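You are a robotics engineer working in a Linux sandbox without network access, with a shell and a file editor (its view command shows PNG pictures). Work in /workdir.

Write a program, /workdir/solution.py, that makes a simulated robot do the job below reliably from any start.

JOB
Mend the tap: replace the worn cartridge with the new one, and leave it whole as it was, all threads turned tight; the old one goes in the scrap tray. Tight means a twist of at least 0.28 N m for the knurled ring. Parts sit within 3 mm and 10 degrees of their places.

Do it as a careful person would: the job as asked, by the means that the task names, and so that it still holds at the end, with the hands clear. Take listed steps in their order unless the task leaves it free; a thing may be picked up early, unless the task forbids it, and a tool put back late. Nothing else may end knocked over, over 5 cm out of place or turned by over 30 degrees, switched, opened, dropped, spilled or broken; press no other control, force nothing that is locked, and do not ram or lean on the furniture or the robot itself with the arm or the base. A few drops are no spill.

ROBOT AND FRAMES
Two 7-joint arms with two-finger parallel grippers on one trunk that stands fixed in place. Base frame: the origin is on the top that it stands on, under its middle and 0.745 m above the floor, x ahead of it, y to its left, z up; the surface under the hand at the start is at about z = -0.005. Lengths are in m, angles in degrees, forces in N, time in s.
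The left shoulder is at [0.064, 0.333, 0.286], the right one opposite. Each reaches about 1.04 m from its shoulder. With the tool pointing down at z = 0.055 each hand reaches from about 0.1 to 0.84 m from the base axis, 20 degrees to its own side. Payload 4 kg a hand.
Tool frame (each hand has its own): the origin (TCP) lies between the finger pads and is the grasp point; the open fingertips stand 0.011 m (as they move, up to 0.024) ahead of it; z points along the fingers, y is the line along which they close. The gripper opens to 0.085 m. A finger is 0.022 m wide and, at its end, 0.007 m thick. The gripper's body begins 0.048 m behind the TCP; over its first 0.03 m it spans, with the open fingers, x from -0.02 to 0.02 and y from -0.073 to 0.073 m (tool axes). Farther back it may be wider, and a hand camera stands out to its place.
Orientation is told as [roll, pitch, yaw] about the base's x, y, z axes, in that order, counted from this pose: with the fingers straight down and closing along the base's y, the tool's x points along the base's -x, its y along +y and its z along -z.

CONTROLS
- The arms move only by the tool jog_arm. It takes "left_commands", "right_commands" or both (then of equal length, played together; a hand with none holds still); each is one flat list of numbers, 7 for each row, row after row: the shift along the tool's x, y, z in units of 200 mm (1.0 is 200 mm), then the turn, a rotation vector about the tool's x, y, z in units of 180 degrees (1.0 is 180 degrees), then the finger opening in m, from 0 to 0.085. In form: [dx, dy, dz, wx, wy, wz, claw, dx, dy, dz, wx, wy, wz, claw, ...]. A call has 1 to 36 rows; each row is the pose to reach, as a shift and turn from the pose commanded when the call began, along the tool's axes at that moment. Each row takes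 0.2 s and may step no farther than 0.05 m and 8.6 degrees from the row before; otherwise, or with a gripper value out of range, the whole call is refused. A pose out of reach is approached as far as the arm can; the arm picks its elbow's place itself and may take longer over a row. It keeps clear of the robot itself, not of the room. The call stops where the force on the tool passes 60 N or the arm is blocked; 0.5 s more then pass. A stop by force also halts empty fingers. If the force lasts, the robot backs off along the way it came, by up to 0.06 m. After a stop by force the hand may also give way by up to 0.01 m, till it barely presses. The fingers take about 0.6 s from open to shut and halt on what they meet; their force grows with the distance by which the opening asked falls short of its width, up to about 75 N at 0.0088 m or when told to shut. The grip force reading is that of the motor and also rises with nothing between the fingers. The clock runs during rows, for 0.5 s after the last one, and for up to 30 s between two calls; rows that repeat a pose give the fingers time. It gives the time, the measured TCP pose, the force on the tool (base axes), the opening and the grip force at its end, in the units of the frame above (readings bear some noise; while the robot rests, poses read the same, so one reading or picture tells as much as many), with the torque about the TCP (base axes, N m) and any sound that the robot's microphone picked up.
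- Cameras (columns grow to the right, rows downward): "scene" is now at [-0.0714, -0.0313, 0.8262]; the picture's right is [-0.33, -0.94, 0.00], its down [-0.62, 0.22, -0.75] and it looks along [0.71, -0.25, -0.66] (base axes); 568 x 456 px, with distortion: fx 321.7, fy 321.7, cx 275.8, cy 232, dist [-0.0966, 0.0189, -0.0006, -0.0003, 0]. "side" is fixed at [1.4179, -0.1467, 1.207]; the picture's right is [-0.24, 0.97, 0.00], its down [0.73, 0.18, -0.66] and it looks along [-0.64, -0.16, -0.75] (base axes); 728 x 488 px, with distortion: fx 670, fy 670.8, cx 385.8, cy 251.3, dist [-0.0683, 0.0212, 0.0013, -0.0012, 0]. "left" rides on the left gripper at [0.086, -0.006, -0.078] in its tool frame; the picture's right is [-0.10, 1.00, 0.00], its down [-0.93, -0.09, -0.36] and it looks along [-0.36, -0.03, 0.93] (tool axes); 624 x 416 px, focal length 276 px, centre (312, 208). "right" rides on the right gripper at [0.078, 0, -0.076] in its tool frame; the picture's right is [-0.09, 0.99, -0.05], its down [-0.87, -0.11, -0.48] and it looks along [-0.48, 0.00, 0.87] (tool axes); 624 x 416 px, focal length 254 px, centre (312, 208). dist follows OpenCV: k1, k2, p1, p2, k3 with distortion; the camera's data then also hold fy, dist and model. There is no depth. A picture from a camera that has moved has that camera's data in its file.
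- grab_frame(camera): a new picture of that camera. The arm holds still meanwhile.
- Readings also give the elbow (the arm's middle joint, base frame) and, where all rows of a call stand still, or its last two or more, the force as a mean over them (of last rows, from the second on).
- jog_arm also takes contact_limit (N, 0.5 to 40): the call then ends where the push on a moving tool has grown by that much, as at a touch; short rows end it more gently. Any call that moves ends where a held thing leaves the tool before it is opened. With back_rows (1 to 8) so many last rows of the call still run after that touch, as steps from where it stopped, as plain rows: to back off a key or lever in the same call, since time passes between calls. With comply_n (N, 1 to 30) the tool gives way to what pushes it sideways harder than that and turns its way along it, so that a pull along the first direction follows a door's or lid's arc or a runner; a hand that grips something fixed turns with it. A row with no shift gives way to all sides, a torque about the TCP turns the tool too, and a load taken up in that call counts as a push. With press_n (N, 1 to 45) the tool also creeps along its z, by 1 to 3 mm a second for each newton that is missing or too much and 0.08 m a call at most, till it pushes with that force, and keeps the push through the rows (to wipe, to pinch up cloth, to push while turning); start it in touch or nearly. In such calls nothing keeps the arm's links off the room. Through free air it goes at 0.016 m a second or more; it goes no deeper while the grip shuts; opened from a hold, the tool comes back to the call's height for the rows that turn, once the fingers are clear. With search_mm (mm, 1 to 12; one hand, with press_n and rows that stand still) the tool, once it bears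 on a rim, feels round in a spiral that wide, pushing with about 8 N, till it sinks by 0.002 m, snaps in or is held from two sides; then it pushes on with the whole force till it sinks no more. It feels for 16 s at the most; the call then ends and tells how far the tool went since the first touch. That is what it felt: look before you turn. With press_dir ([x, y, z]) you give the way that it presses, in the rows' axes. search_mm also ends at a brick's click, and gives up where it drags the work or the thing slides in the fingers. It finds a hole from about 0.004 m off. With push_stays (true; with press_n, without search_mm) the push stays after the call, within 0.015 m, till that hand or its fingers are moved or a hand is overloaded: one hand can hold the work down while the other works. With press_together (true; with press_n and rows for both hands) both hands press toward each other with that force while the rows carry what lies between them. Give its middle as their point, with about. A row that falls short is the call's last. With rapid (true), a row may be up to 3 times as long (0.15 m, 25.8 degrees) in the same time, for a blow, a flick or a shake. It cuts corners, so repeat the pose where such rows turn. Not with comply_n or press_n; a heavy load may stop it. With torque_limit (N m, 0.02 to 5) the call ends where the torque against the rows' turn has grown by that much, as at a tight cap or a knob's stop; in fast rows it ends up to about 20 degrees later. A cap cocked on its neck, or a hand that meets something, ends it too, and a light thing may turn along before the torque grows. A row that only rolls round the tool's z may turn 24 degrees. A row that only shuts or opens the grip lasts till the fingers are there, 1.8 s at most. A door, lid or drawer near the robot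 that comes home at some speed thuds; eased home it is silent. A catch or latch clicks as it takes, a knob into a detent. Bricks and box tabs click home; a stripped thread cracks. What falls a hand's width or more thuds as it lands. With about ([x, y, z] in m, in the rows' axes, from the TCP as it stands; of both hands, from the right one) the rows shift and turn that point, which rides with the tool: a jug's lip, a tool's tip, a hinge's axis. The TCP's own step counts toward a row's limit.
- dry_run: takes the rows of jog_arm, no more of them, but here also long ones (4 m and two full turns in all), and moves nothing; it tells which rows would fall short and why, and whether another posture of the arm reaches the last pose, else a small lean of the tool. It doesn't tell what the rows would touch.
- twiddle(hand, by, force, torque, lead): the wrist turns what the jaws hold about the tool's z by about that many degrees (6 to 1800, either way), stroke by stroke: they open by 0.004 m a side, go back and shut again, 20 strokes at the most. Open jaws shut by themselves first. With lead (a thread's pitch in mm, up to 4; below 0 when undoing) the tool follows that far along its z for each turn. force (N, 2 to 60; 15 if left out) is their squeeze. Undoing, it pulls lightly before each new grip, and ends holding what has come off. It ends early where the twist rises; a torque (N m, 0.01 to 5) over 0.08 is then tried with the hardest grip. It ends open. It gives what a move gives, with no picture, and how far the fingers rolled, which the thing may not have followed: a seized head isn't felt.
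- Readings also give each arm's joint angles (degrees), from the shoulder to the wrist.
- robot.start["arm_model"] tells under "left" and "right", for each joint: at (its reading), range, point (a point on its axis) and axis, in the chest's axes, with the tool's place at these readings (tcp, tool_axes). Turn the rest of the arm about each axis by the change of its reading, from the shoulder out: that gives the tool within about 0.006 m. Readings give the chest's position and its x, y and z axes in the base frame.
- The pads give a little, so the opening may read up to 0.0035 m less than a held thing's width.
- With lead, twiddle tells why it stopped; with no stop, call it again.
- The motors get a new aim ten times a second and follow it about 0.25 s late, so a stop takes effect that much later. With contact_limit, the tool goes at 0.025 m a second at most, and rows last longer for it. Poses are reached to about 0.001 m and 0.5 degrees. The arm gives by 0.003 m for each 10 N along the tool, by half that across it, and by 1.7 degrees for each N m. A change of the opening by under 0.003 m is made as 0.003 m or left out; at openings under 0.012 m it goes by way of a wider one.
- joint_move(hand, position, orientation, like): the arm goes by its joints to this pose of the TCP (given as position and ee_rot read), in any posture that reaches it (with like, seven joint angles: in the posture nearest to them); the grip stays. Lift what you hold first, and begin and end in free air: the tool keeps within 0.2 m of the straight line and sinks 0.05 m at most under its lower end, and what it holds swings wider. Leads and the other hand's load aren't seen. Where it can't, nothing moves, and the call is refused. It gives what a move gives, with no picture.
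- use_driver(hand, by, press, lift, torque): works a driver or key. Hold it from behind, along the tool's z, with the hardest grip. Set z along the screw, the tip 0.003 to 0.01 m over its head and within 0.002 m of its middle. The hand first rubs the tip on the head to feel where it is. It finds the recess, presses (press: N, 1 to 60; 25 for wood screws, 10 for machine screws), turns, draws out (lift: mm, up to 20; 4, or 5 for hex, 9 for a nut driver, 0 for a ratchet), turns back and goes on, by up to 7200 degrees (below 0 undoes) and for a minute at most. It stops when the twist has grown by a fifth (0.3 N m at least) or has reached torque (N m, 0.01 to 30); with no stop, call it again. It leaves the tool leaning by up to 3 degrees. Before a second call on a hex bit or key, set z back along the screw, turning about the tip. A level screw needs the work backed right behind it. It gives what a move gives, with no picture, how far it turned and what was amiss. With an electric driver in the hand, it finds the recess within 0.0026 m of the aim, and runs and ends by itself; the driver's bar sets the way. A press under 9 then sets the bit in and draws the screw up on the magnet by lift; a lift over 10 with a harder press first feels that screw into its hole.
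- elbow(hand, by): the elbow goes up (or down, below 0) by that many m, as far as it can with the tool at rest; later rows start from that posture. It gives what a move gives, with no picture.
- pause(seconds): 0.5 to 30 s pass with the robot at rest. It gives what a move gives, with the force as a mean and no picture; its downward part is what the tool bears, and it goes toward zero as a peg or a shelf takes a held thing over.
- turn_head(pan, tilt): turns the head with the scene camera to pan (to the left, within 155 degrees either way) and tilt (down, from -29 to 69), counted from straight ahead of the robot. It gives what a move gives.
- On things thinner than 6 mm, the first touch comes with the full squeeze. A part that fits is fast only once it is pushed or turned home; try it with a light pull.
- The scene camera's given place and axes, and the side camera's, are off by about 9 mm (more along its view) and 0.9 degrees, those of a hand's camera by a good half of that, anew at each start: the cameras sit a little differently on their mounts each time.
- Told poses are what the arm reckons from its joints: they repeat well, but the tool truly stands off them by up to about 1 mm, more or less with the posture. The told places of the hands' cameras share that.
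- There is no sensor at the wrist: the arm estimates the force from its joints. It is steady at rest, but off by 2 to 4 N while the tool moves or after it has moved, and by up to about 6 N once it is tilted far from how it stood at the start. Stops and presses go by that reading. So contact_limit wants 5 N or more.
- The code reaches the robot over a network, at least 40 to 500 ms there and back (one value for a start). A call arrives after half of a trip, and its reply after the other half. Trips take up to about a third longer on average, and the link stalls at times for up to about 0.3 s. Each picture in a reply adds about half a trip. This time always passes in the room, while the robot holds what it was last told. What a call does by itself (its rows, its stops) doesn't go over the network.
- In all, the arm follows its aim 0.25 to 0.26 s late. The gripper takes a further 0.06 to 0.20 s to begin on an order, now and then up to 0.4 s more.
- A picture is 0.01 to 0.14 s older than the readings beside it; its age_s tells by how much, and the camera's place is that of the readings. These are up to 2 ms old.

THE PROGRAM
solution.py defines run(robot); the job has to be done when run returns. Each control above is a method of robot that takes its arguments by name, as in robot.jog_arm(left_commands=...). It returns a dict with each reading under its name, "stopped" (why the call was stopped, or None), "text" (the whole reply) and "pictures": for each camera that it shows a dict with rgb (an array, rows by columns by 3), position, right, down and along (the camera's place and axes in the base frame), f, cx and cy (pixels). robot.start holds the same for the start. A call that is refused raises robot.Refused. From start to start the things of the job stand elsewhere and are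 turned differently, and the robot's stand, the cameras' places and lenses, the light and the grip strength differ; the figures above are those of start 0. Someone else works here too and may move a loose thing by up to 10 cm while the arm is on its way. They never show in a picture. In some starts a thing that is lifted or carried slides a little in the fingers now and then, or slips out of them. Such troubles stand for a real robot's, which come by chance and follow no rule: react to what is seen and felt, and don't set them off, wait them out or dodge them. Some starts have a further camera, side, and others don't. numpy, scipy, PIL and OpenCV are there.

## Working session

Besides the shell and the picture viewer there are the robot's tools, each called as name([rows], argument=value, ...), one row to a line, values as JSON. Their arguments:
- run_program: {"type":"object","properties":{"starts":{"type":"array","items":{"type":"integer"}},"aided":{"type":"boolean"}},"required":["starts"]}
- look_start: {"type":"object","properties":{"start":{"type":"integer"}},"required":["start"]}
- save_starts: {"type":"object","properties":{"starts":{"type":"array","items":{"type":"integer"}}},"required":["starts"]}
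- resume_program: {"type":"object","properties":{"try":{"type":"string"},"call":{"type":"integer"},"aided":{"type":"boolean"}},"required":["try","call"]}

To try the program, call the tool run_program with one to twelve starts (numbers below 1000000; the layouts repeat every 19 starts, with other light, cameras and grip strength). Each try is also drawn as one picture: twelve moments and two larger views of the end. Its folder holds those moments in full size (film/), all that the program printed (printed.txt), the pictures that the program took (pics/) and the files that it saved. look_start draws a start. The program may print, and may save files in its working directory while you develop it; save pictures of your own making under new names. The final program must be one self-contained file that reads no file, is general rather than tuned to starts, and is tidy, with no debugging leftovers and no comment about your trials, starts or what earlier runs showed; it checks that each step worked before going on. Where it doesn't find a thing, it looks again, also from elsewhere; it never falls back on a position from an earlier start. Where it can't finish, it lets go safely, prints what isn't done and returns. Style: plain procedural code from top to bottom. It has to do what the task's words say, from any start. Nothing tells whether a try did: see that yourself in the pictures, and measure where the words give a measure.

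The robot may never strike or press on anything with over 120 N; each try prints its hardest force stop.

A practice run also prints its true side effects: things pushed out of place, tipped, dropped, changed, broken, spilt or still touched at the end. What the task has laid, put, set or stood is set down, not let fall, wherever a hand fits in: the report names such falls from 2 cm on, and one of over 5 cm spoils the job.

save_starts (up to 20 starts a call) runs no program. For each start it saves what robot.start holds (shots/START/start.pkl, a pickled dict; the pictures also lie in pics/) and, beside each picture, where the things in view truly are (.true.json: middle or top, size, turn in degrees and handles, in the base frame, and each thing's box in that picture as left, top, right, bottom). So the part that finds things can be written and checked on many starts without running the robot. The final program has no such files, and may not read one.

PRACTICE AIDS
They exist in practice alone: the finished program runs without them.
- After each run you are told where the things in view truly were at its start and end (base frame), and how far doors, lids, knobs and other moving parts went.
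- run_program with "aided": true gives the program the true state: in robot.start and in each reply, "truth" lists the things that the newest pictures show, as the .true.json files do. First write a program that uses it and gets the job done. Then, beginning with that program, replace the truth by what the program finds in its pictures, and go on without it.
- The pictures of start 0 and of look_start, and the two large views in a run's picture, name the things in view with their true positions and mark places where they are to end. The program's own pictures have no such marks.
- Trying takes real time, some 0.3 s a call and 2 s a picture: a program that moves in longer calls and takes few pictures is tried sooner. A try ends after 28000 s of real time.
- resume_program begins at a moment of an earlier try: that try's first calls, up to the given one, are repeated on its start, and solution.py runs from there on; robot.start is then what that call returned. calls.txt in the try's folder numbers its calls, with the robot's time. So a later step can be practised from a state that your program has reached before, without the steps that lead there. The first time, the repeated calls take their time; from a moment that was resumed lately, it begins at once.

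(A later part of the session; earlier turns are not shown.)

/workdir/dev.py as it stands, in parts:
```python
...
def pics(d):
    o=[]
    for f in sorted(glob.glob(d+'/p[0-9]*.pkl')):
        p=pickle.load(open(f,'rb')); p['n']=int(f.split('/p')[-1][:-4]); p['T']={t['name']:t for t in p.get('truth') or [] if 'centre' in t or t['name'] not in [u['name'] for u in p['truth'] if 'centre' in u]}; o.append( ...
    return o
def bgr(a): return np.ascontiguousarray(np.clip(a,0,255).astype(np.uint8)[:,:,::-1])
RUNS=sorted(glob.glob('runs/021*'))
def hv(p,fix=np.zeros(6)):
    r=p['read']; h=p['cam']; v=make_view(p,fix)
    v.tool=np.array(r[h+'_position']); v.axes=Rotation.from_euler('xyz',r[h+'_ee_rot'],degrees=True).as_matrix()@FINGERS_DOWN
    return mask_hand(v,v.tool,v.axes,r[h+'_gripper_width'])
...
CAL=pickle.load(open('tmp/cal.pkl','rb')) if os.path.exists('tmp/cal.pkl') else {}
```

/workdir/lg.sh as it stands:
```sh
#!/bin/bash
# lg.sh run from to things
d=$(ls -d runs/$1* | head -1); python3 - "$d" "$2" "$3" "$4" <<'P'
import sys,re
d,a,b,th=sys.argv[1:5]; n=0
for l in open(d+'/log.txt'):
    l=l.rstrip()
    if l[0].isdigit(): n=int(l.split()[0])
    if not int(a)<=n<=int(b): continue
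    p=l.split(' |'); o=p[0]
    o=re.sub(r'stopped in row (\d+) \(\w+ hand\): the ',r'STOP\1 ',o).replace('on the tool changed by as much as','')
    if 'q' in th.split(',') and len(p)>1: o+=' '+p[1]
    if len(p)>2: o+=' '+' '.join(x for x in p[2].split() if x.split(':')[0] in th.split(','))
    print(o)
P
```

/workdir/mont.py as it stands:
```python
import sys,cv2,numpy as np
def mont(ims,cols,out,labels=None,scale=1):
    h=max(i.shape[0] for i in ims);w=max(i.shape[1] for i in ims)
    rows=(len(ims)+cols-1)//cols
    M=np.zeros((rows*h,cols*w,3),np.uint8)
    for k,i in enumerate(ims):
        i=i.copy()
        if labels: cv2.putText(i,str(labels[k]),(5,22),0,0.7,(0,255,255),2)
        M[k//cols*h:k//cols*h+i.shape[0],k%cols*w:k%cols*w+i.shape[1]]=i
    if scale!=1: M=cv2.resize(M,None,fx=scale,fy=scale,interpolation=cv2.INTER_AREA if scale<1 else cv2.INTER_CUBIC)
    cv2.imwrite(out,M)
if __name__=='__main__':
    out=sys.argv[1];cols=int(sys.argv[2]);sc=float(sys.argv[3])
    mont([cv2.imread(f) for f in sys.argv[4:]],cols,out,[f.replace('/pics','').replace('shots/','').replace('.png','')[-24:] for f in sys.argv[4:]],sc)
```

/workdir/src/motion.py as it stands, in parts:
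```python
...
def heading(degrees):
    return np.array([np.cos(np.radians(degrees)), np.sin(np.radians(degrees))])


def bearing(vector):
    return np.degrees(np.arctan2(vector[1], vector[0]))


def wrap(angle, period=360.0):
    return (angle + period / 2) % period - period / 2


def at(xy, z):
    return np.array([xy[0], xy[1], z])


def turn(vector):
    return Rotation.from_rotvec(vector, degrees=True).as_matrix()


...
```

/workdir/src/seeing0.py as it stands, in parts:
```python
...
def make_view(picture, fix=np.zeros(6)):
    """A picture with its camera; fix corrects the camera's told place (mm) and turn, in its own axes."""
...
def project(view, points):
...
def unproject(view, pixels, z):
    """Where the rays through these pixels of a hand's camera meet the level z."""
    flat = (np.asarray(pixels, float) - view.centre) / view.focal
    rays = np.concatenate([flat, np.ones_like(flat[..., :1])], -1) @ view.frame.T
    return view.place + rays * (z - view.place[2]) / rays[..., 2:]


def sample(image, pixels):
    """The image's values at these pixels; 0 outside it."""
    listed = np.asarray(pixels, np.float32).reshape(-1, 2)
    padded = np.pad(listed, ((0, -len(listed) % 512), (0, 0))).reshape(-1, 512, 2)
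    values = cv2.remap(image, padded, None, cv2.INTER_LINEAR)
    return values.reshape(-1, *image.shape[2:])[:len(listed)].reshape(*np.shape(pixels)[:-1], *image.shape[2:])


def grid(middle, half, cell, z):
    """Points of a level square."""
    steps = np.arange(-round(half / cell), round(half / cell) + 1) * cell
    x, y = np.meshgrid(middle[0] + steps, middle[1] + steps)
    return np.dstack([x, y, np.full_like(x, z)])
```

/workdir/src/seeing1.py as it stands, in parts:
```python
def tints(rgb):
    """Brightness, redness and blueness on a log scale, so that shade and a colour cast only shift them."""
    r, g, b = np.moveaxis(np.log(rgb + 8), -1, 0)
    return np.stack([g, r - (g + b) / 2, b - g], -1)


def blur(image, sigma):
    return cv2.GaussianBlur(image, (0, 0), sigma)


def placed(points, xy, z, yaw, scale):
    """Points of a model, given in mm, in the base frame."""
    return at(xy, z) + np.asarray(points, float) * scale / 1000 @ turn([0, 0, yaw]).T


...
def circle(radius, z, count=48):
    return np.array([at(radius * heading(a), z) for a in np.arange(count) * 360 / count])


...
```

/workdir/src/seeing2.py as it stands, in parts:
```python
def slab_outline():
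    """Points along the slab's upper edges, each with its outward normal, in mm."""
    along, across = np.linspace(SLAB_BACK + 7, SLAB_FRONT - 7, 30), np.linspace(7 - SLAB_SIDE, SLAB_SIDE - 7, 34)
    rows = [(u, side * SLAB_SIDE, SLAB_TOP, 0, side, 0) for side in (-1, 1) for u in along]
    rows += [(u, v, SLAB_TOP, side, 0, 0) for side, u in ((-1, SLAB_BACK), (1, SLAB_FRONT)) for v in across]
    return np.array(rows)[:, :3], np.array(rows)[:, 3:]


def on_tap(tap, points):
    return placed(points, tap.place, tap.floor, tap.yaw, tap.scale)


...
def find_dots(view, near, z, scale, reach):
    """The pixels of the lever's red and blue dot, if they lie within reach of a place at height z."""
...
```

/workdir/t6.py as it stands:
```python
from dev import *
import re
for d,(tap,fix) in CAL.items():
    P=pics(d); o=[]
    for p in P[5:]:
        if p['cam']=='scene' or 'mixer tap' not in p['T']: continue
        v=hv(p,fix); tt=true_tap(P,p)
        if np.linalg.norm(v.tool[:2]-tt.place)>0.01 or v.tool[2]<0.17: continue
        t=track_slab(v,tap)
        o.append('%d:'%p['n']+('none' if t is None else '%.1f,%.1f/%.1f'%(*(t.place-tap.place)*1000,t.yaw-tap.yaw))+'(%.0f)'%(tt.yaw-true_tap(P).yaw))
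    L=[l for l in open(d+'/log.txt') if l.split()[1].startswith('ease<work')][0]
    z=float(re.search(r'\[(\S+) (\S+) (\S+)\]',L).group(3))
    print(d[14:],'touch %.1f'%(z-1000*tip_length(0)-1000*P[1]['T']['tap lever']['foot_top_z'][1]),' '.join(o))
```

```bash
cd /workdir && ./lg.sh 021_start6 16 28 q && sed -i "s/startswith('ease<work')/startswith('shift<ease<work')/" t6.py && python3 t6.py
```

```text
16 pic right pic<work
17 grip<work t 34.5 [410.5 -379.6 214.3] [0.0 0.0 175.7] F [2.1 -1.4 0.7] T [0.27 0.3 -0.08] w 0.0   q -51 21 -55 110 20 60 -18 
18 move<work t 36.3 [413.8 -355.5 204.4] [0.0 -0.1 134.7] F [1.1 -1.6 -0.3] T [0.14 0.16 0.09] w 0.0   q -38 18 -43 111 15 56 -57 
19 shift<touch_down<work t 38.5 [414.1 -356.0 193.5] [-0.1 -0.1 134.9] F [2.2 0.4 1.2] T [0.01 0.4 0.06] w 0.0 STOP7 force on the tool changed  q -38 20 -43 112 16 55 -58 
20 shift<touch_down<work t 39.5 [414.1 -356.0 193.5] [0.0 0.0 134.9] F [1.1 0.4 5.3] T [0.01 0.42 0.06] w 0.0   q -38 20 -43 112 16 55 -58 
21 shift<ease<work t 40.4 [414.0 -356.1 193.5] [-0.1 -0.1 134.9] F [1.8 -0.1 0.9] T [0.06 0.39 0.06] w 0.0   q -38 20 -43 112 16 55 -58 
22 move<work t 41.4 [414.5 -355.4 204.1] [-0.1 0.0 135.0] F [0.8 0.0 -0.3] T [0.04 0.04 0.13] w 0.0   q -39 19 -44 111 15 56 -57 
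23 grip<work t 42.8 [414.2 -355.6 204.0] [-0.1 0.0 135.0] F [0.8 -0.3 -0.8] T [0.1 0.05 0.17] w 59.9   q -39 19 -44 111 15 56 -57 
## STAGE lever 23
24 move<move_exactly<work t 44.5 [414.3 -355.8 170.0] [-0.1 0.0 135.0] F [1.0 -0.2 1.7] T [0.15 0.23 -0.12] w 59.9   q -36 22 -41 114 18 50 -60 
25 move<move_exactly<work t 46.1 [414.4 -355.8 170.1] [-0.1 0.0 135.0] F [1.0 -0.2 1.7] T [0.16 0.21 -0.11] w 59.9   q -36 22 -41 114 18 50 -60 
26 move<move_exactly<work t 47.7 [413.9 -356.7 171.1] [-0.1 0.0 135.0] F [0.8 -0.1 1.9] T [0.09 0.27 -0.14] w 59.9   q -36 22 -41 114 18 51 -60 
27 grip<work t 49.5 [414.1 -356.4 171.2] [-0.2 0.1 135.0] F [2.8 -1.7 1.9] T [0.12 0.19 -0.11] w 42.3   q -36 22 -41 114 18 51 -60 
28 pic right pic<work
1 touch -4.9 32:-0.0,-0.2/-0.0(0) 44:-0.4,0.1/-0.0(0) 50:-1.6,-0.1/0.5(1) 62:-1.5,-0.2/0.5(1) 106:-1.8,-0.4/0.5(1) 118:-1.6,-0.3/0.5(1) 139:-1.5,-0.2/0.5(1)
10 touch -5.4 32:-0.4,-0.2/0.2(0) 44:-0.7,0.0/0.2(0) 52:-1.6,-0.6/0.6(1) 64:-1.4,-0.6/0.6(1) 120:-0.9,-0.8/0.6(1) 132:-1.2,-0.4/0.6(1) 161:none(56) 163:none(56)
12 touch -4.6 26:-0.2,-0.2/-0.0(0) 29:-0.4,-0.0/-0.0(0) 41:-0.2,-0.3/-0.0(0) 48:-0.7,-0.2/-0.1(0) 60:-0.6,0.1/-0.2(0) 103:-0.5,0.1/-0.0(0) 121:-0.5,0.2/-0.1(0) 144:-0.4,0.4/-0.1(0) 182:-0.6,-0.0/-0.1(0) 185:-0.7,-0.0/-0.2(0) 197:-0.7,0.3/-0.1(0)
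13 touch -4.7 29:-0.2,-0.4/0.1(0) 41:0.1,-0.3/0.0(0) 49:-0.9,-0.4/0.3(0) 61:-0.4,-0.5/0.3(0) 112:-0.3,-0.3/0.2(0) 124:-0.4,-0.6/0.3(0) 144:-0.4,-0.4/0.3(0) 182:-0.1,-0.4/0.4(0) 185:-0.3,-0.4/0.3(0) 196:-0.1,-0.5/0.3(0) 215:-0.2,-0.2/0.3(0) 279:-0.3,-0.3/0.4(0) 311:-0.2,-0.2/0.4(0) 329:0.0,0.1/0.3(0) 341:-0.1,-0.2/0.3(0)
16 touch -5.2 32:0.1,-0.1/0.0(0) 44:0.3,-0.2/0.0(0) 50:0.4,-0.2/-0.0(0) 62:0.5,-0.2/-0.0(0) 114:none(0) 126:0.4,-1.8/0.3(0) 148:0.5,-1.7/0.3(0) 185:0.8,-1.6/0.3(0) 189:0.6,-1.5/0.3(0) 196:0.7,-1.6/0.3(0) 214:0.5,-2.1/0.2(0) 218:0.5,-2.2/0.3(0) 288:none(-18) 320:none(-19) 338:none(-19) 346:none(-19)
18 touch -5.1 32:0.2,-0.1/0.1(0) 44:0.6,0.1/0.1(0) 52:-0.8,0.3/-0.2(0) 64:-1.0,0.5/-0.2(0) 113:-1.2,0.8/-1.1(-1) 125:-1.3,1.0/-1.1(-1) 145:-1.7,0.9/-1.3(-1) 183:-2.0,0.6/-1.2(-1) 187:-2.0,0.3/-1.3(-1) 198:-1.9,0.3/-1.3(-1)
19 touch -4.5 31:0.1,-0.0/-0.0(0) 43:0.2,0.2/-0.0(0) 51:0.0,0.1/-0.0(0) 63:-0.1,0.2/-0.0(0) 109:-1.2,0.8/-0.1(0) 121:-0.8,0.7/-0.1(0) 141:-0.8,0.6/-0.2(0) 190:-0.7,1.5/-0.2(0) 194:-0.8,1.4/-0.2(0) 202:-0.7,1.5/-0.2(0)
3 touch -5.3 31:-1.0,0.0/0.2(0) 43:-0.7,0.3/0.2(0) 51:-0.6,0.3/0.1(0) 63:-0.5,0.3/0.1(0) 111:-1.2,-0.2/0.4(0) 123:-1.1,-0.4/0.5(0) 143:-1.2,-0.5/0.5(0) 180:-1.0,-0.2/0.5(0) 184:-1.2,-0.3/0.4(0) 193:-1.0,-0.1/0.4(0) 210:-1.3,-0.2/0.4(0) 278:-0.7,-0.2/0.4(0)
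4 touch -4.7 30:-0.2,-0.1/0.0(0) 42:-0.5,-0.2/0.0(0) 48:-0.4,-0.2/0.0(0) 60:-0.3,-0.3/-0.0(0) 96:-1.4,-0.2/-0.3(0) 108:-0.4,-0.3/0.0(0) 128:-0.4,-0.3/-0.0(0)
6 touch -4.9 28:-0.2,-0.2/0.1(0) 31:-0.5,-0.4/0.1(0) 43:-0.3,-0.3/0.1(0) 50:-0.3,-0.4/0.1(0) 62:-0.3,-0.3/0.1(0) 113:-1.2,-0.4/0.1(0) 125:-0.2,-0.4/0.1(0) 149:-0.3,-0.4/0.1(0) 184:-0.2,-0.2/0.1(0) 186:-0.4,-0.4/0.1(0) 193:-0.2,-0.4/0.1(0) 211:-1.8,-0.6/0.0(0) 213:-1.3,-0.8/0.0(0) 277:-0.0,-0.3/0.1(0) 305:0.1,-0.4/0.1(0) 323:0.1,-0.2/0.1(0) 331:0.2,-0.5/0.1(0)
8 touch -4.8 30:-0.2,0.1/-0.0(0) 42:-0.4,-0.2/0.0(0) 48:-0.2,-0.0/0.1(0) 60:-0.5,0.4/0.1(0) 104:-0.6,-0.1/0.1(0) 116:-0.6,0.8/0.2(0) 138:-0.1,0.1/0.1(0) 193:-0.5,0.0/0.2(0) 197:-0.5,0.1/0.1(0) 204:-0.6,-0.2/0.1(0) 223:-0.7,-0.2/0.0(0) 227:-0.4,-0.2/0.0(0) 293:-0.9,0.7/0.2(0) 323:-0.5,1.0/-0.0(0) 340:-0.3,0.5/0.1(0) 349:-0.7,0.7/0.1(0)
9 touch -5.6 31:none(0) 43:-0.8,-0.6/0.3(0) 50:none(0) 62:-1.1,-0.5/0.4(0) 117:-1.4,-0.5/0.2(0) 129:-1.1,-0.5/0.4(0) 152:-1.0,-0.4/0.4(0) 188:-1.4,-0.5/0.4(0) 190:-1.1,-0.5/0.4(0) 206:-0.9,-0.6/0.4(0)Traceback (most recent call last):
  File "/workdir/t6.py", line 11, in <module>
    L=[l for l in open(d+'/log.txt') if l.split()[1].startswith('shift<ease<work')][0]
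      ~~~~~~~~~~~~~~~~~~~~~~~~~~~~~~~~~~~~~~~~~~~~~~~~~~~~~~~~~~~~~~~~~~~~~~~~~~~~~^^^
IndexError: list index out of range
```

```bash
cd /workdir && cat > t7.py <<'E'
from dev import *
ims=[];lab=[]
for d,(tap,fix) in CAL.items():
    P=pics(d)
    for p in P[5:]:
        if p['cam']=='scene' or 'new cartridge' not in p['T']: continue
        v=hv(p,fix); t=p['T']['new cartridge']; b=t['yaw']-90; q=np.array(t['centre'][:2])-0.0012*heading(b)
        if t['foot_top_z'][0]>0.02 or np.linalg.norm(v.place[:2]-q)>0.025 or v.tool[2]>0.17: continue
        g=grid([0,0],0.03,0.00025,0.030)*1000; g[...,1]*=-1
        ims.append(bgr(sample(v.rgb,project(v,placed(g,q,tap.floor,b,tap.scale))))); lab.append(d[14:]+':%d'%p['n'])
mont(ims,8,'tmp/m.png',lab,1)
E
python3 t7.py
```

```text
(no output)
```

View /workdir/tmp/m.png

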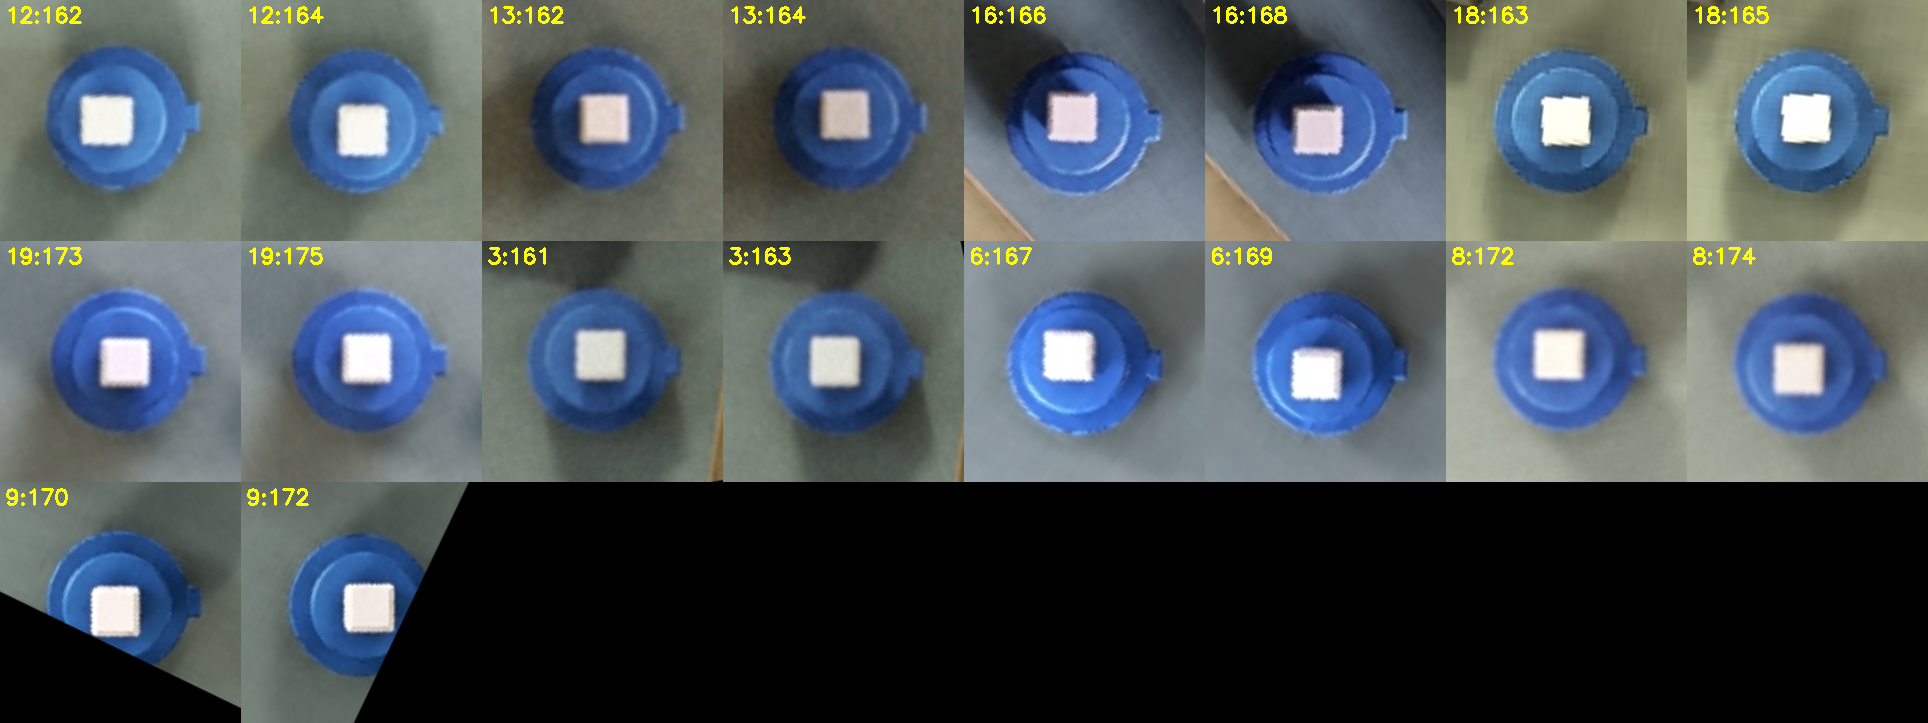

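```bash
cd /workdir && cat > t7.py <<'E'
from dev import *
ims=[];lab=[]
for d,(tap,fix) in CAL.items():
    P=pics(d); k=0
    for p in P[5:][::-1]:
        if p['cam']=='scene' or 'tap lever' not in p['T']: continue
        v=hv(p,fix); t=p['T']['tap lever']; b=t['yaw']-90; q=np.array(t['centre'][:2])-0.0325*tap.scale*heading(b)
        if t['foot_top_z'][0]>0.02 or np.linalg.norm(v.tool[:2]-q)>0.06 or v.tool[2]>0.17 or k>2: continue
        g=grid([0,0],0.1,0.00033333,0.024)*1000; g[...,1]*=-1; g=g[210:391,210:]; k+=1
        im=bgr(sample(v.rgb,project(v,placed(g,q,tap.floor,b,tap.scale)))); im[::30,::30]=(0,255,0); im[1::30,::30]=(0,255,0)
        ims.append(im); lab.append(d[14:]+':%d'%p['n'])
mont(ims,5,'tmp/m.png',lab,1)
E
python3 t7.py
```

```text
(no output)
```

View /workdir/tmp/m.png

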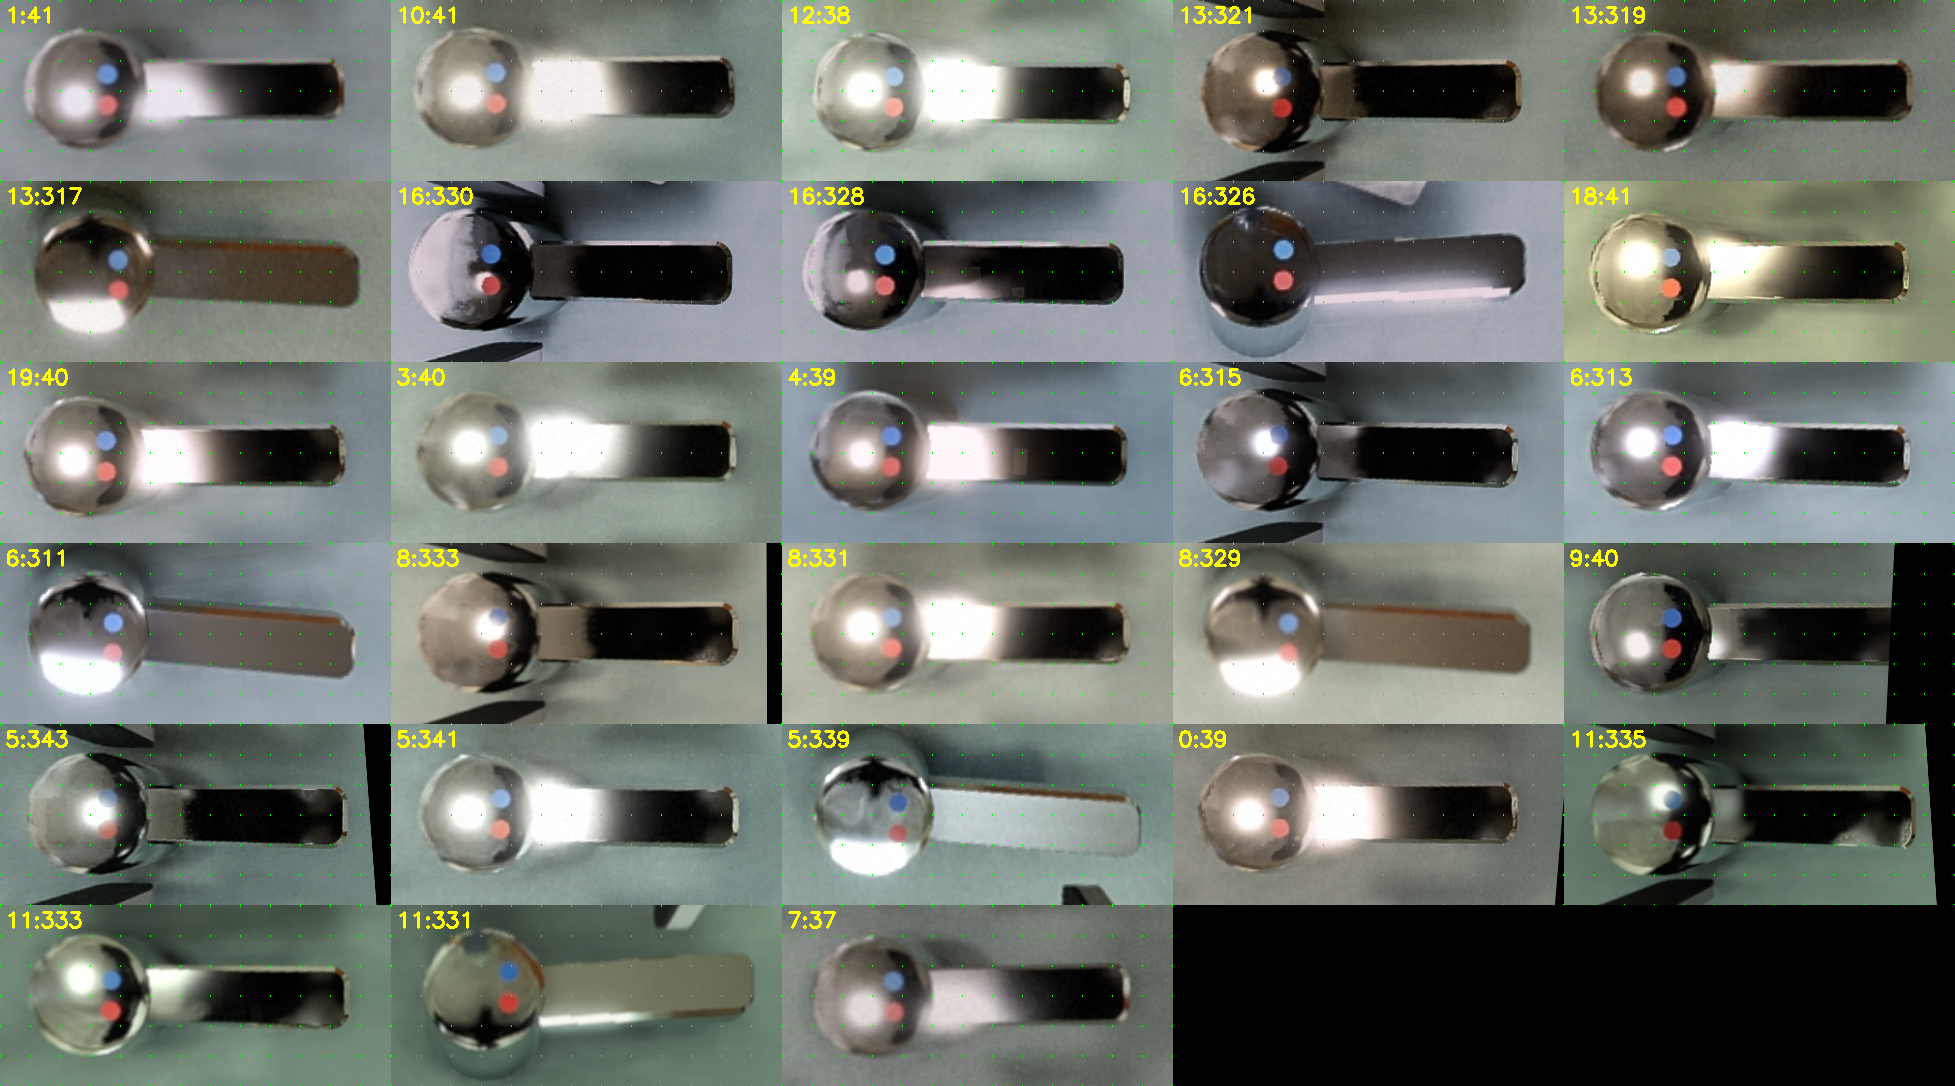

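```bash
cd /workdir && cat > src/seeing3.py <<'E'


# ---------------------------------------------------------------- finding the loose things

# How the round parts look when they stand: a cue, its weight, and the circle (radius and height in mm) where it shows.
LOOKS = {
    "ring": [("edge", 0.2, 12.7, 17.5), ("edge", 0.3, 20.3, 17.5), ("brass", 0.5, 16.5, 17.5), ("brass", -0.3, 31, 8)],
    "dome": [("edge", 0.35, 13, 20), ("edge", 0.35, 17.5, 20), ("edge", 0.3, 24, 12), ("brass", -0.3, 20, 16),
             ("blue", -0.5, 15, 20), ("red", -0.5, 28, 5)],
    "new cartridge": [("edge", 0.2, 17.7, 30), ("blue", 0.4, 16, 29), ("blue", 0.2, 16, 8), ("blue", 0.2, 10.5, 52),
                      ("blue", -0.3, 3, 72), ("blue", -0.2, 22, 20)],
}


def ramp(values, low, high):
    return np.clip((values - low) / (high - low), 0, 1)


def read_cues(view, mat):
    """Maps of colours and edges. Colours are judged against the mat's, at those of its points that are in view."""
    smooth = blur(view.rgb, 0.7)
    pixels = project(view, mat)
    seen = sample(view.clear, pixels) > 0.99
    ground = sample(smooth, pixels[seen]) if seen.sum() > 20 else smooth[view.clear > 0]
    light, red, blue = np.moveaxis(tints(smooth) - np.median(tints(ground), 0), -1, 0)
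    slopes = cv2.Sobel(np.sqrt(smooth), -1, 1, 0) + 1j * cv2.Sobel(np.sqrt(smooth), -1, 0, 1)
    edge = (slopes ** 2).sum(-1) / ((abs(slopes) ** 2).sum(-1) + 12)
    view.cues = {"edge": np.dstack([edge.real, edge.imag]) * view.clear[..., None]}
    for name, cue in (("blue", ramp(blue / 2 - red, 0.3, 0.6)), ("red", ramp(red + blue / 2, 0.45, 0.7)),
                      ("brass", ramp(-blue, 0.15, 0.4) * ramp(red, 0.1, 0.25)),
                      ("mat", ramp(np.hypot(red, blue), 0.17, 0.1) * ramp(abs(light + 0.2), 0.8, 0.6))):
        view.cues[name] = np.float32(cue * view.clear)
    return view


def edge_match(view, points, tangents):
    """How well the picture's edges follow a model's, point by point, from 0 to 1."""
    pixels = project(view, points)
    way = project(view, points + tangents) - pixels
    angle = 2 * np.arctan2(way[..., 1], way[..., 0])
    edge = sample(view.cues["edge"], pixels)
    return np.maximum(-edge[..., 0] * np.cos(angle) - edge[..., 1] * np.sin(angle), 0)


def find_round(view, name, near, reach, floor, scale):
    """The best place for a round part that stands at the height floor, and its score."""
    for half, cell, count in ((reach, 0.0015, 12), (0.003, 0.00025, 48)):
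        places = grid(near, half, cell, floor)[:, :, None]
        score = 0
        for cue, weight, radius, height in LOOKS[name]:
            rim = circle(radius, height, count) * scale / 1000
            values = (edge_match(view, places + rim, np.cross(rim, [0, 0, 0.01])) if cue == "edge"
                      else sample(view.cues[cue], project(view, places + rim)))
            score = score + weight * values.mean(-1)
        score = blur(score, 0.0005 / cell)
        near = places.reshape(-1, 3)[score.argmax(), :2]
    return near, score.max()


def find_rib(view, place, floor, scale):
    """The way that the cartridge's rib points, seen from straight above, or None. It is square to the stem."""
    yaws = np.arange(360.0)
    rib, beside = box((19.3, 20.3), (-2, 0, 2), [29]), box((18.5, 19.5), (-8, -6.5, 6.5, 8), [29])
    blue = [[sample(view.cues["blue"], project(view, placed(points, place, floor, yaw, scale))).mean()
             for yaw in yaws] for points in (rib, beside)]
    score = ndimage.gaussian_filter1d(np.subtract(*blue), 3, mode="wrap")
    top = blur(sample(view.rgb[..., 0], project(view, grid(place, 0.008, 0.00025, floor + 0.072 * scale))), 2)
    square = np.angle(((cv2.Scharr(top, -1, 1, 0) + 1j * cv2.Scharr(top, -1, 0, 1)) ** 4).sum(), deg=True) / 4
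    off = wrap(square - yaws[score.argmax()], 90)
    return yaws[score.argmax()] + off if score.max() > 0.4 and abs(off) < 12 else None


def find_lever(view, near, reach, floor, scale):
    """The place of the lever's hub, the way of its handle, and a score."""
    z = floor + (DOTS[0, 2] - 138) * scale / 1000
    dots = find_dots(view, near, z, scale, reach + 0.008)
    if dots is None:
        return near, 0, 0
    red, blue = unproject(view, dots, z)[:, :2]
    handle = np.array([(u, v, 17 + 0.11 * u) for u in np.linspace(26, 78, 12) for v in (-10, 10)])
    yaws = bearing(blue - red) - 90 + np.arange(-12, 12.1, 0.5)
    hubs = [(red + blue) / 2 - DOTS[0, 0] * scale / 1000 * heading(yaw) for yaw in yaws]
    score = [edge_match(view, placed(handle, hub, floor, yaw, scale), at(heading(yaw), 0) / 1000).mean()
             for hub, yaw in zip(hubs, yaws)]
    score = ndimage.gaussian_filter1d(score, 1.5)
    return hubs[score.argmax()], yaws[score.argmax()], score.max()


def find_tray(view, near, reach, floor):
    """The middle, sides and turn of the red tray, if all of it is in view."""
    cell = 0.002
    points = grid(near, reach + 0.08, cell, floor + 0.018)
    pixels = project(view, points)
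    red = cv2.morphologyEx(np.uint8(sample(view.cues["red"], pixels) > 0.5), cv2.MORPH_CLOSE, np.ones((3, 3)))
    hidden = cv2.dilate(np.uint8(sample(view.clear, pixels) < 0.99), np.ones((5, 5)))
    trays = []
    for contour in cv2.findContours(red, cv2.RETR_EXTERNAL, cv2.CHAIN_APPROX_NONE)[0]:
        middle, sides, yaw = cv2.minAreaRect(contour)
        filled = cv2.contourArea(cv2.convexHull(contour)) / max(sides[0] * sides[1], 1)
        whole = hidden[contour[:, 0, 1], contour[:, 0, 0]].mean() < 0.12
        if whole and filled > 0.8 and 0.06 < min(sides) * cell and max(sides) * cell < 0.17:
            trays.append((points[0, 0, :2] + np.array(middle) * cell, np.array(sides) * cell, yaw))
    return min(trays, key=lambda tray: np.linalg.norm(tray[0] - near), default=None)


def around_slab(tap):
    points, normals = slab_outline()
    return on_tap(tap, np.vstack([(points + normals * gap) * [1, 1, 0] for gap in (25, 40)]))


def find_mat(views, tap):
    """Points of the mat that any of these pictures shows bare, and how much room each has around it."""
    cell = 0.005
    points = grid(tap.place, 0.5, cell, tap.floor)
    bare = np.max([sample(view.cues["mat"], project(view, points)) for view in views], 0) > 0.5
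    u, v, _ = np.moveaxis((points - at(tap.place, 0)) @ turn([0, 0, tap.yaw]) * 1000 / tap.scale, -1, 0)
    bare = ndimage.binary_opening(bare & ((u < SLAB_BACK) | (u > SLAB_FRONT) | (abs(v) > SLAB_SIDE)), iterations=2)
    labels = ndimage.label(bare)[0]
    bare &= np.isin(labels, labels[(u > SLAB_BACK - 20) & (u < SLAB_FRONT + 20) & (abs(v) < SLAB_SIDE + 20)])
    return points[bare], ndimage.distance_transform_edt(bare)[bare] * cell
E
cat > t8.py <<'E'
from dev import *
ims=[];lab=[];M={}
for d,(tap,fix) in CAL.items():
    P=pics(d); V=[read_cues(hv(p,fix),around_slab(tap)) for p in P[1:5]]
    mat,room=find_mat(V,tap); M[d]=mat,room
    g=grid([0,0],0.45,0.002,0)*1000; g=g[100:-100,:,[1,0,2]]*[-1,-1,1]+[50,0,0]
    pts=placed(g,tap.place,tap.floor,tap.yaw,1); im=np.zeros(g.shape,np.float32)
    for v in V[::-1]:
        px=project(v,pts); k=sample(v.clear,px)>0.99; im[k]=sample(v.rgb,px)[k]
    im=bgr(im)
    def pp(p): l=(np.asarray(p)[...,:2]-tap.place)@turn([0,0,tap.yaw])[:2,:2]; return np.int32(np.stack([225-l[...,1]/0.002,125-(l[...,0]-0.05)/0.002],-1))
    for q in pp(mat[room<0.006]): cv2.circle(im,tuple(map(int,q)),1,(0,255,0),-1)
    T={**P[0]['T'],**P[1]['T']}; tr=[t for n,t in T.items() if 'tray' in n][0]; o=[]
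    for v in [read_cues(make_view(P[0]),mat)]+V:
        f=find_tray(v,tap.place,0.4,tap.floor); q,sc=find_round(v,'new cartridge',tap.place,0.36,tap.floor,tap.scale)
        o.append(('-' if f is None else '%.0f'%(1000*np.linalg.norm(f[0]-tr['top'][:2])))+' %.2f:%.0f'%(sc,1000*np.linalg.norm(q-T['new cartridge']['centre'][:2])))
    print(d[14:],' | '.join(o))
    ims.append(im); lab.append(d[14:])
mont(ims,4,'tmp/m.png',lab,1); pickle.dump(M,open('tmp/mat.pkl','wb'))
E
time python3 t8.py
```

```text
Traceback (most recent call last):
  File "/workdir/t8.py", line 16, in <module>
    o.append(('-' if f is None else '%.0f'%(1000*np.linalg.norm(f[0]-tr['top'][:2])))+' %.2f:%.0f'%(sc,1000*np.linalg.norm(q-T['new cartridge']['centre'][:2])))
                                                                     ~~^^^^^^^
KeyError: 'top'

real	0m2.103s
user	0m1.847s
sys	0m0.504s
```

View /workdir/tmp/m.png

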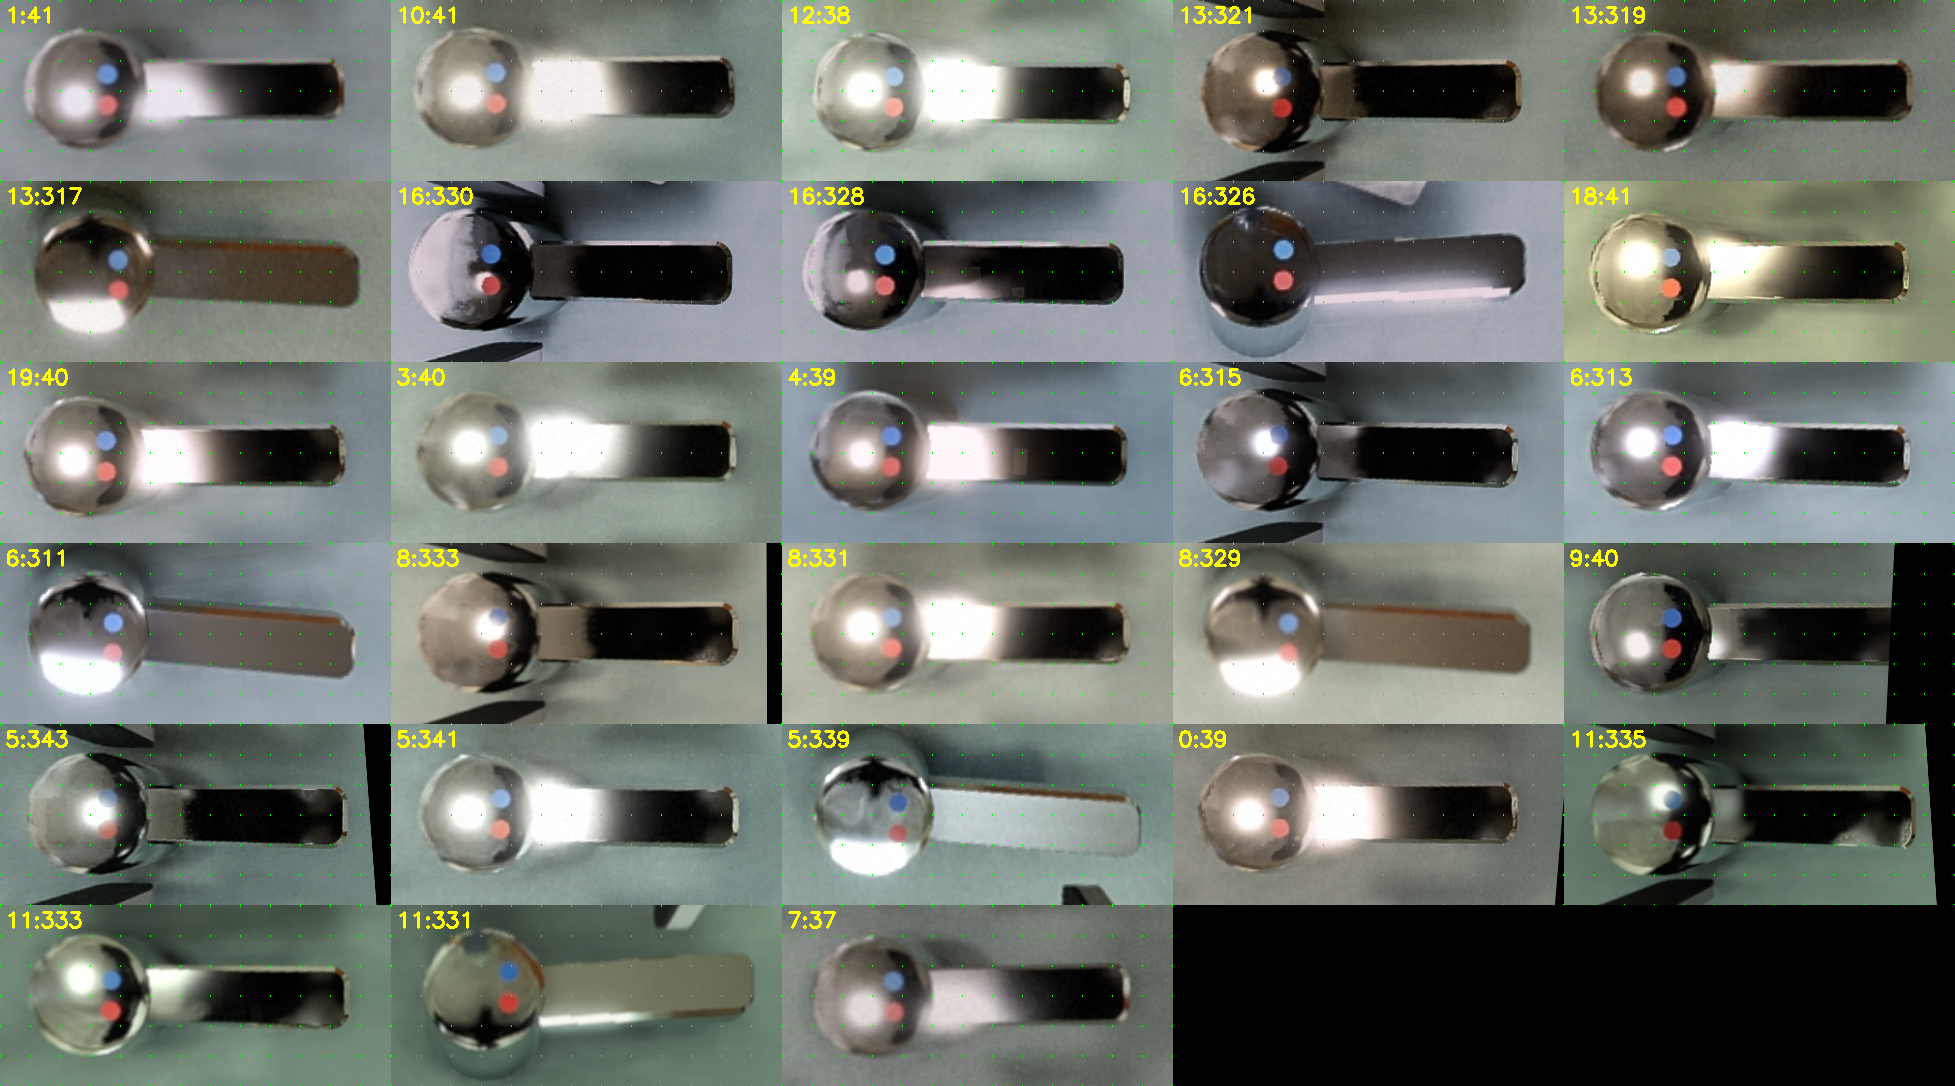

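```bash
cd /workdir && sed -i "s/if 'tray' in n\]/if 'tray' in n and 'top' in t]/" t8.py && time python3 t8.py
```

```text
Traceback (most recent call last):
  File "/workdir/t8.py", line 13, in <module>
    T={**P[0]['T'],**P[1]['T']}; tr=[t for n,t in T.items() if 'tray' in n and 'top' in t][0]; o=[]
                                    ~~~~~~~~~~~~~~~~~~~~~~~~~~~~~~~~~~~~~~~~~~~~~~~~~~~~~~^^^
IndexError: list index out of range

real	0m0.454s
user	0m0.594s
sys	0m0.068s
```

```bash
cd /workdir && cat >> dev.py <<'E'
def true_tray(P): return [t for p in P for t in p['truth'] or [] if 'tray' in t['name'] and 'top' in t][0]
E
sed -i "s/tr=\[t for n,t in T.items() if 'tray' in n and 'top' in t\]\[0\]/tr=true_tray(P)/" t8.py && time python3 t8.py; python3 -c "
from dev import *
for t in pics(RUNS[0])[1]['truth']: print(t)"
```

```text
1 7 0.63:8 | 0 0.71:2 | 1 0.68:9 | - 0.68:8 | - 0.16:225
10 22 0.53:32 | 3 0.60:5 | - 0.69:4 | - 0.73:5 | - 0.17:321
12 22 0.64:34 | 1 0.74:2 | 2 0.69:1 | - 0.16:257 | - 0.73:2
13 22 0.62:8 | - 0.69:1 | - 0.68:1 | - 0.38:1 | - 0.18:229
16 8 0.44:17 | 4 0.57:4 | 3 0.70:5 | - 0.51:6 | - 0.16:44
18 - 0.65:30 | 1 0.78:1 | 0 0.71:1 | - 0.15:220 | - 0.73:1
19 9 0.50:13 | 1 0.71:1 | 1 0.68:1 | - 0.71:1 | - 0.16:310
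3 10 0.63:21 | 1 0.67:10 | 0 0.30:17 | - 0.58:17 | - 0.14:339
4 33 0.58:36 | 3 0.72:1 | - 0.66:6 | - 0.68:1 | - 0.16:252
6 10 0.62:12 | 4 0.69:3 | 4 0.14:249 | - 0.59:16 | - 0.15:313
8 16 0.61:31 | 1 0.12:305 | - 0.68:1 | - 0.60:18 | - 0.15:366
9 10 0.67:14 | 3 0.50:2 | 3 0.71:2 | - 0.71:3 | - 0.18:252
5 6 0.59:12 | 3 0.74:1 | - 0.70:1 | - 0.76:1 | - 0.55:1
0 32 0.58:31 | 1 0.56:1 | - 0.70:1 | - 0.27:3 | - 0.15:337
11 14 0.65:13 | 0 0.57:8 | - 0.70:3 | - 0.15:340 | - 0.14:385
7 27 0.64:27 | 2 0.71:2 | - 0.70:14 | - 0.21:8 | - 0.74:3
{'name': 'new cartridge', 'centre': [0.773, -0.265, 0.033], 'size': [0.034, 0.036, 0.07], 'yaw': -171.0, 'tilt': 0, 'foot_top_z': [-0.002, 0.068]}
{'name': 'chrome dome', 'centre': [0.601, -0.33, 0.12], 'size': [0.047, 0.047, 0.02], 'yaw': 44.0, 'tilt': 0, 'foot_top_z': [0.11, 0.13]}
{'name': 'tap lever', 'centre': [0.623, -0.352, 0.146], 'size': [0.04, 0.103, 0.028], 'yaw': 44.0, 'tilt': 0, 'foot_top_z': [0.132, 0.16]}
{'name': 'scrap tray', 'top': [0.715, -0.166, 0.002], 'size': [0.106, 0.078], 'yaw': -43.0}
{'name': 'mixer tap', 'centre': [0.625, -0.354, 0.054], 'size': [0.194, 0.165, 0.112], 'yaw': 44.0, 'tilt': 0, 'foot_top_z': [-0.002, 0.11]}
{'name': 'tap repair board', 'centre': [0.619, -0.368, -0.005], 'size': [0.663, 0.321, 0.007], 'yaw': 56.0, 'tilt': 0, 'foot_top_z': [-0.009, -0.002]}
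{'name': 'scrap tray', 'centre': [0.715, -0.166, 0.009], 'size': [0.111, 0.084, 0.02], 'yaw': -43.0, 'tilt': 0, 'foot_top_z': [-0.002, 0.019]}
{'name': 'tap leaflet', 'centre': [0.366, -0.099, 0.13], 'size': [0.441, 0.202, 0.278], 'yaw': 39.0, 'tilt': 0, 'foot_top_z': [-0.009, 0.27]}
real	1m43.846s
user	1m26.161s
sys	0m17.463s
```

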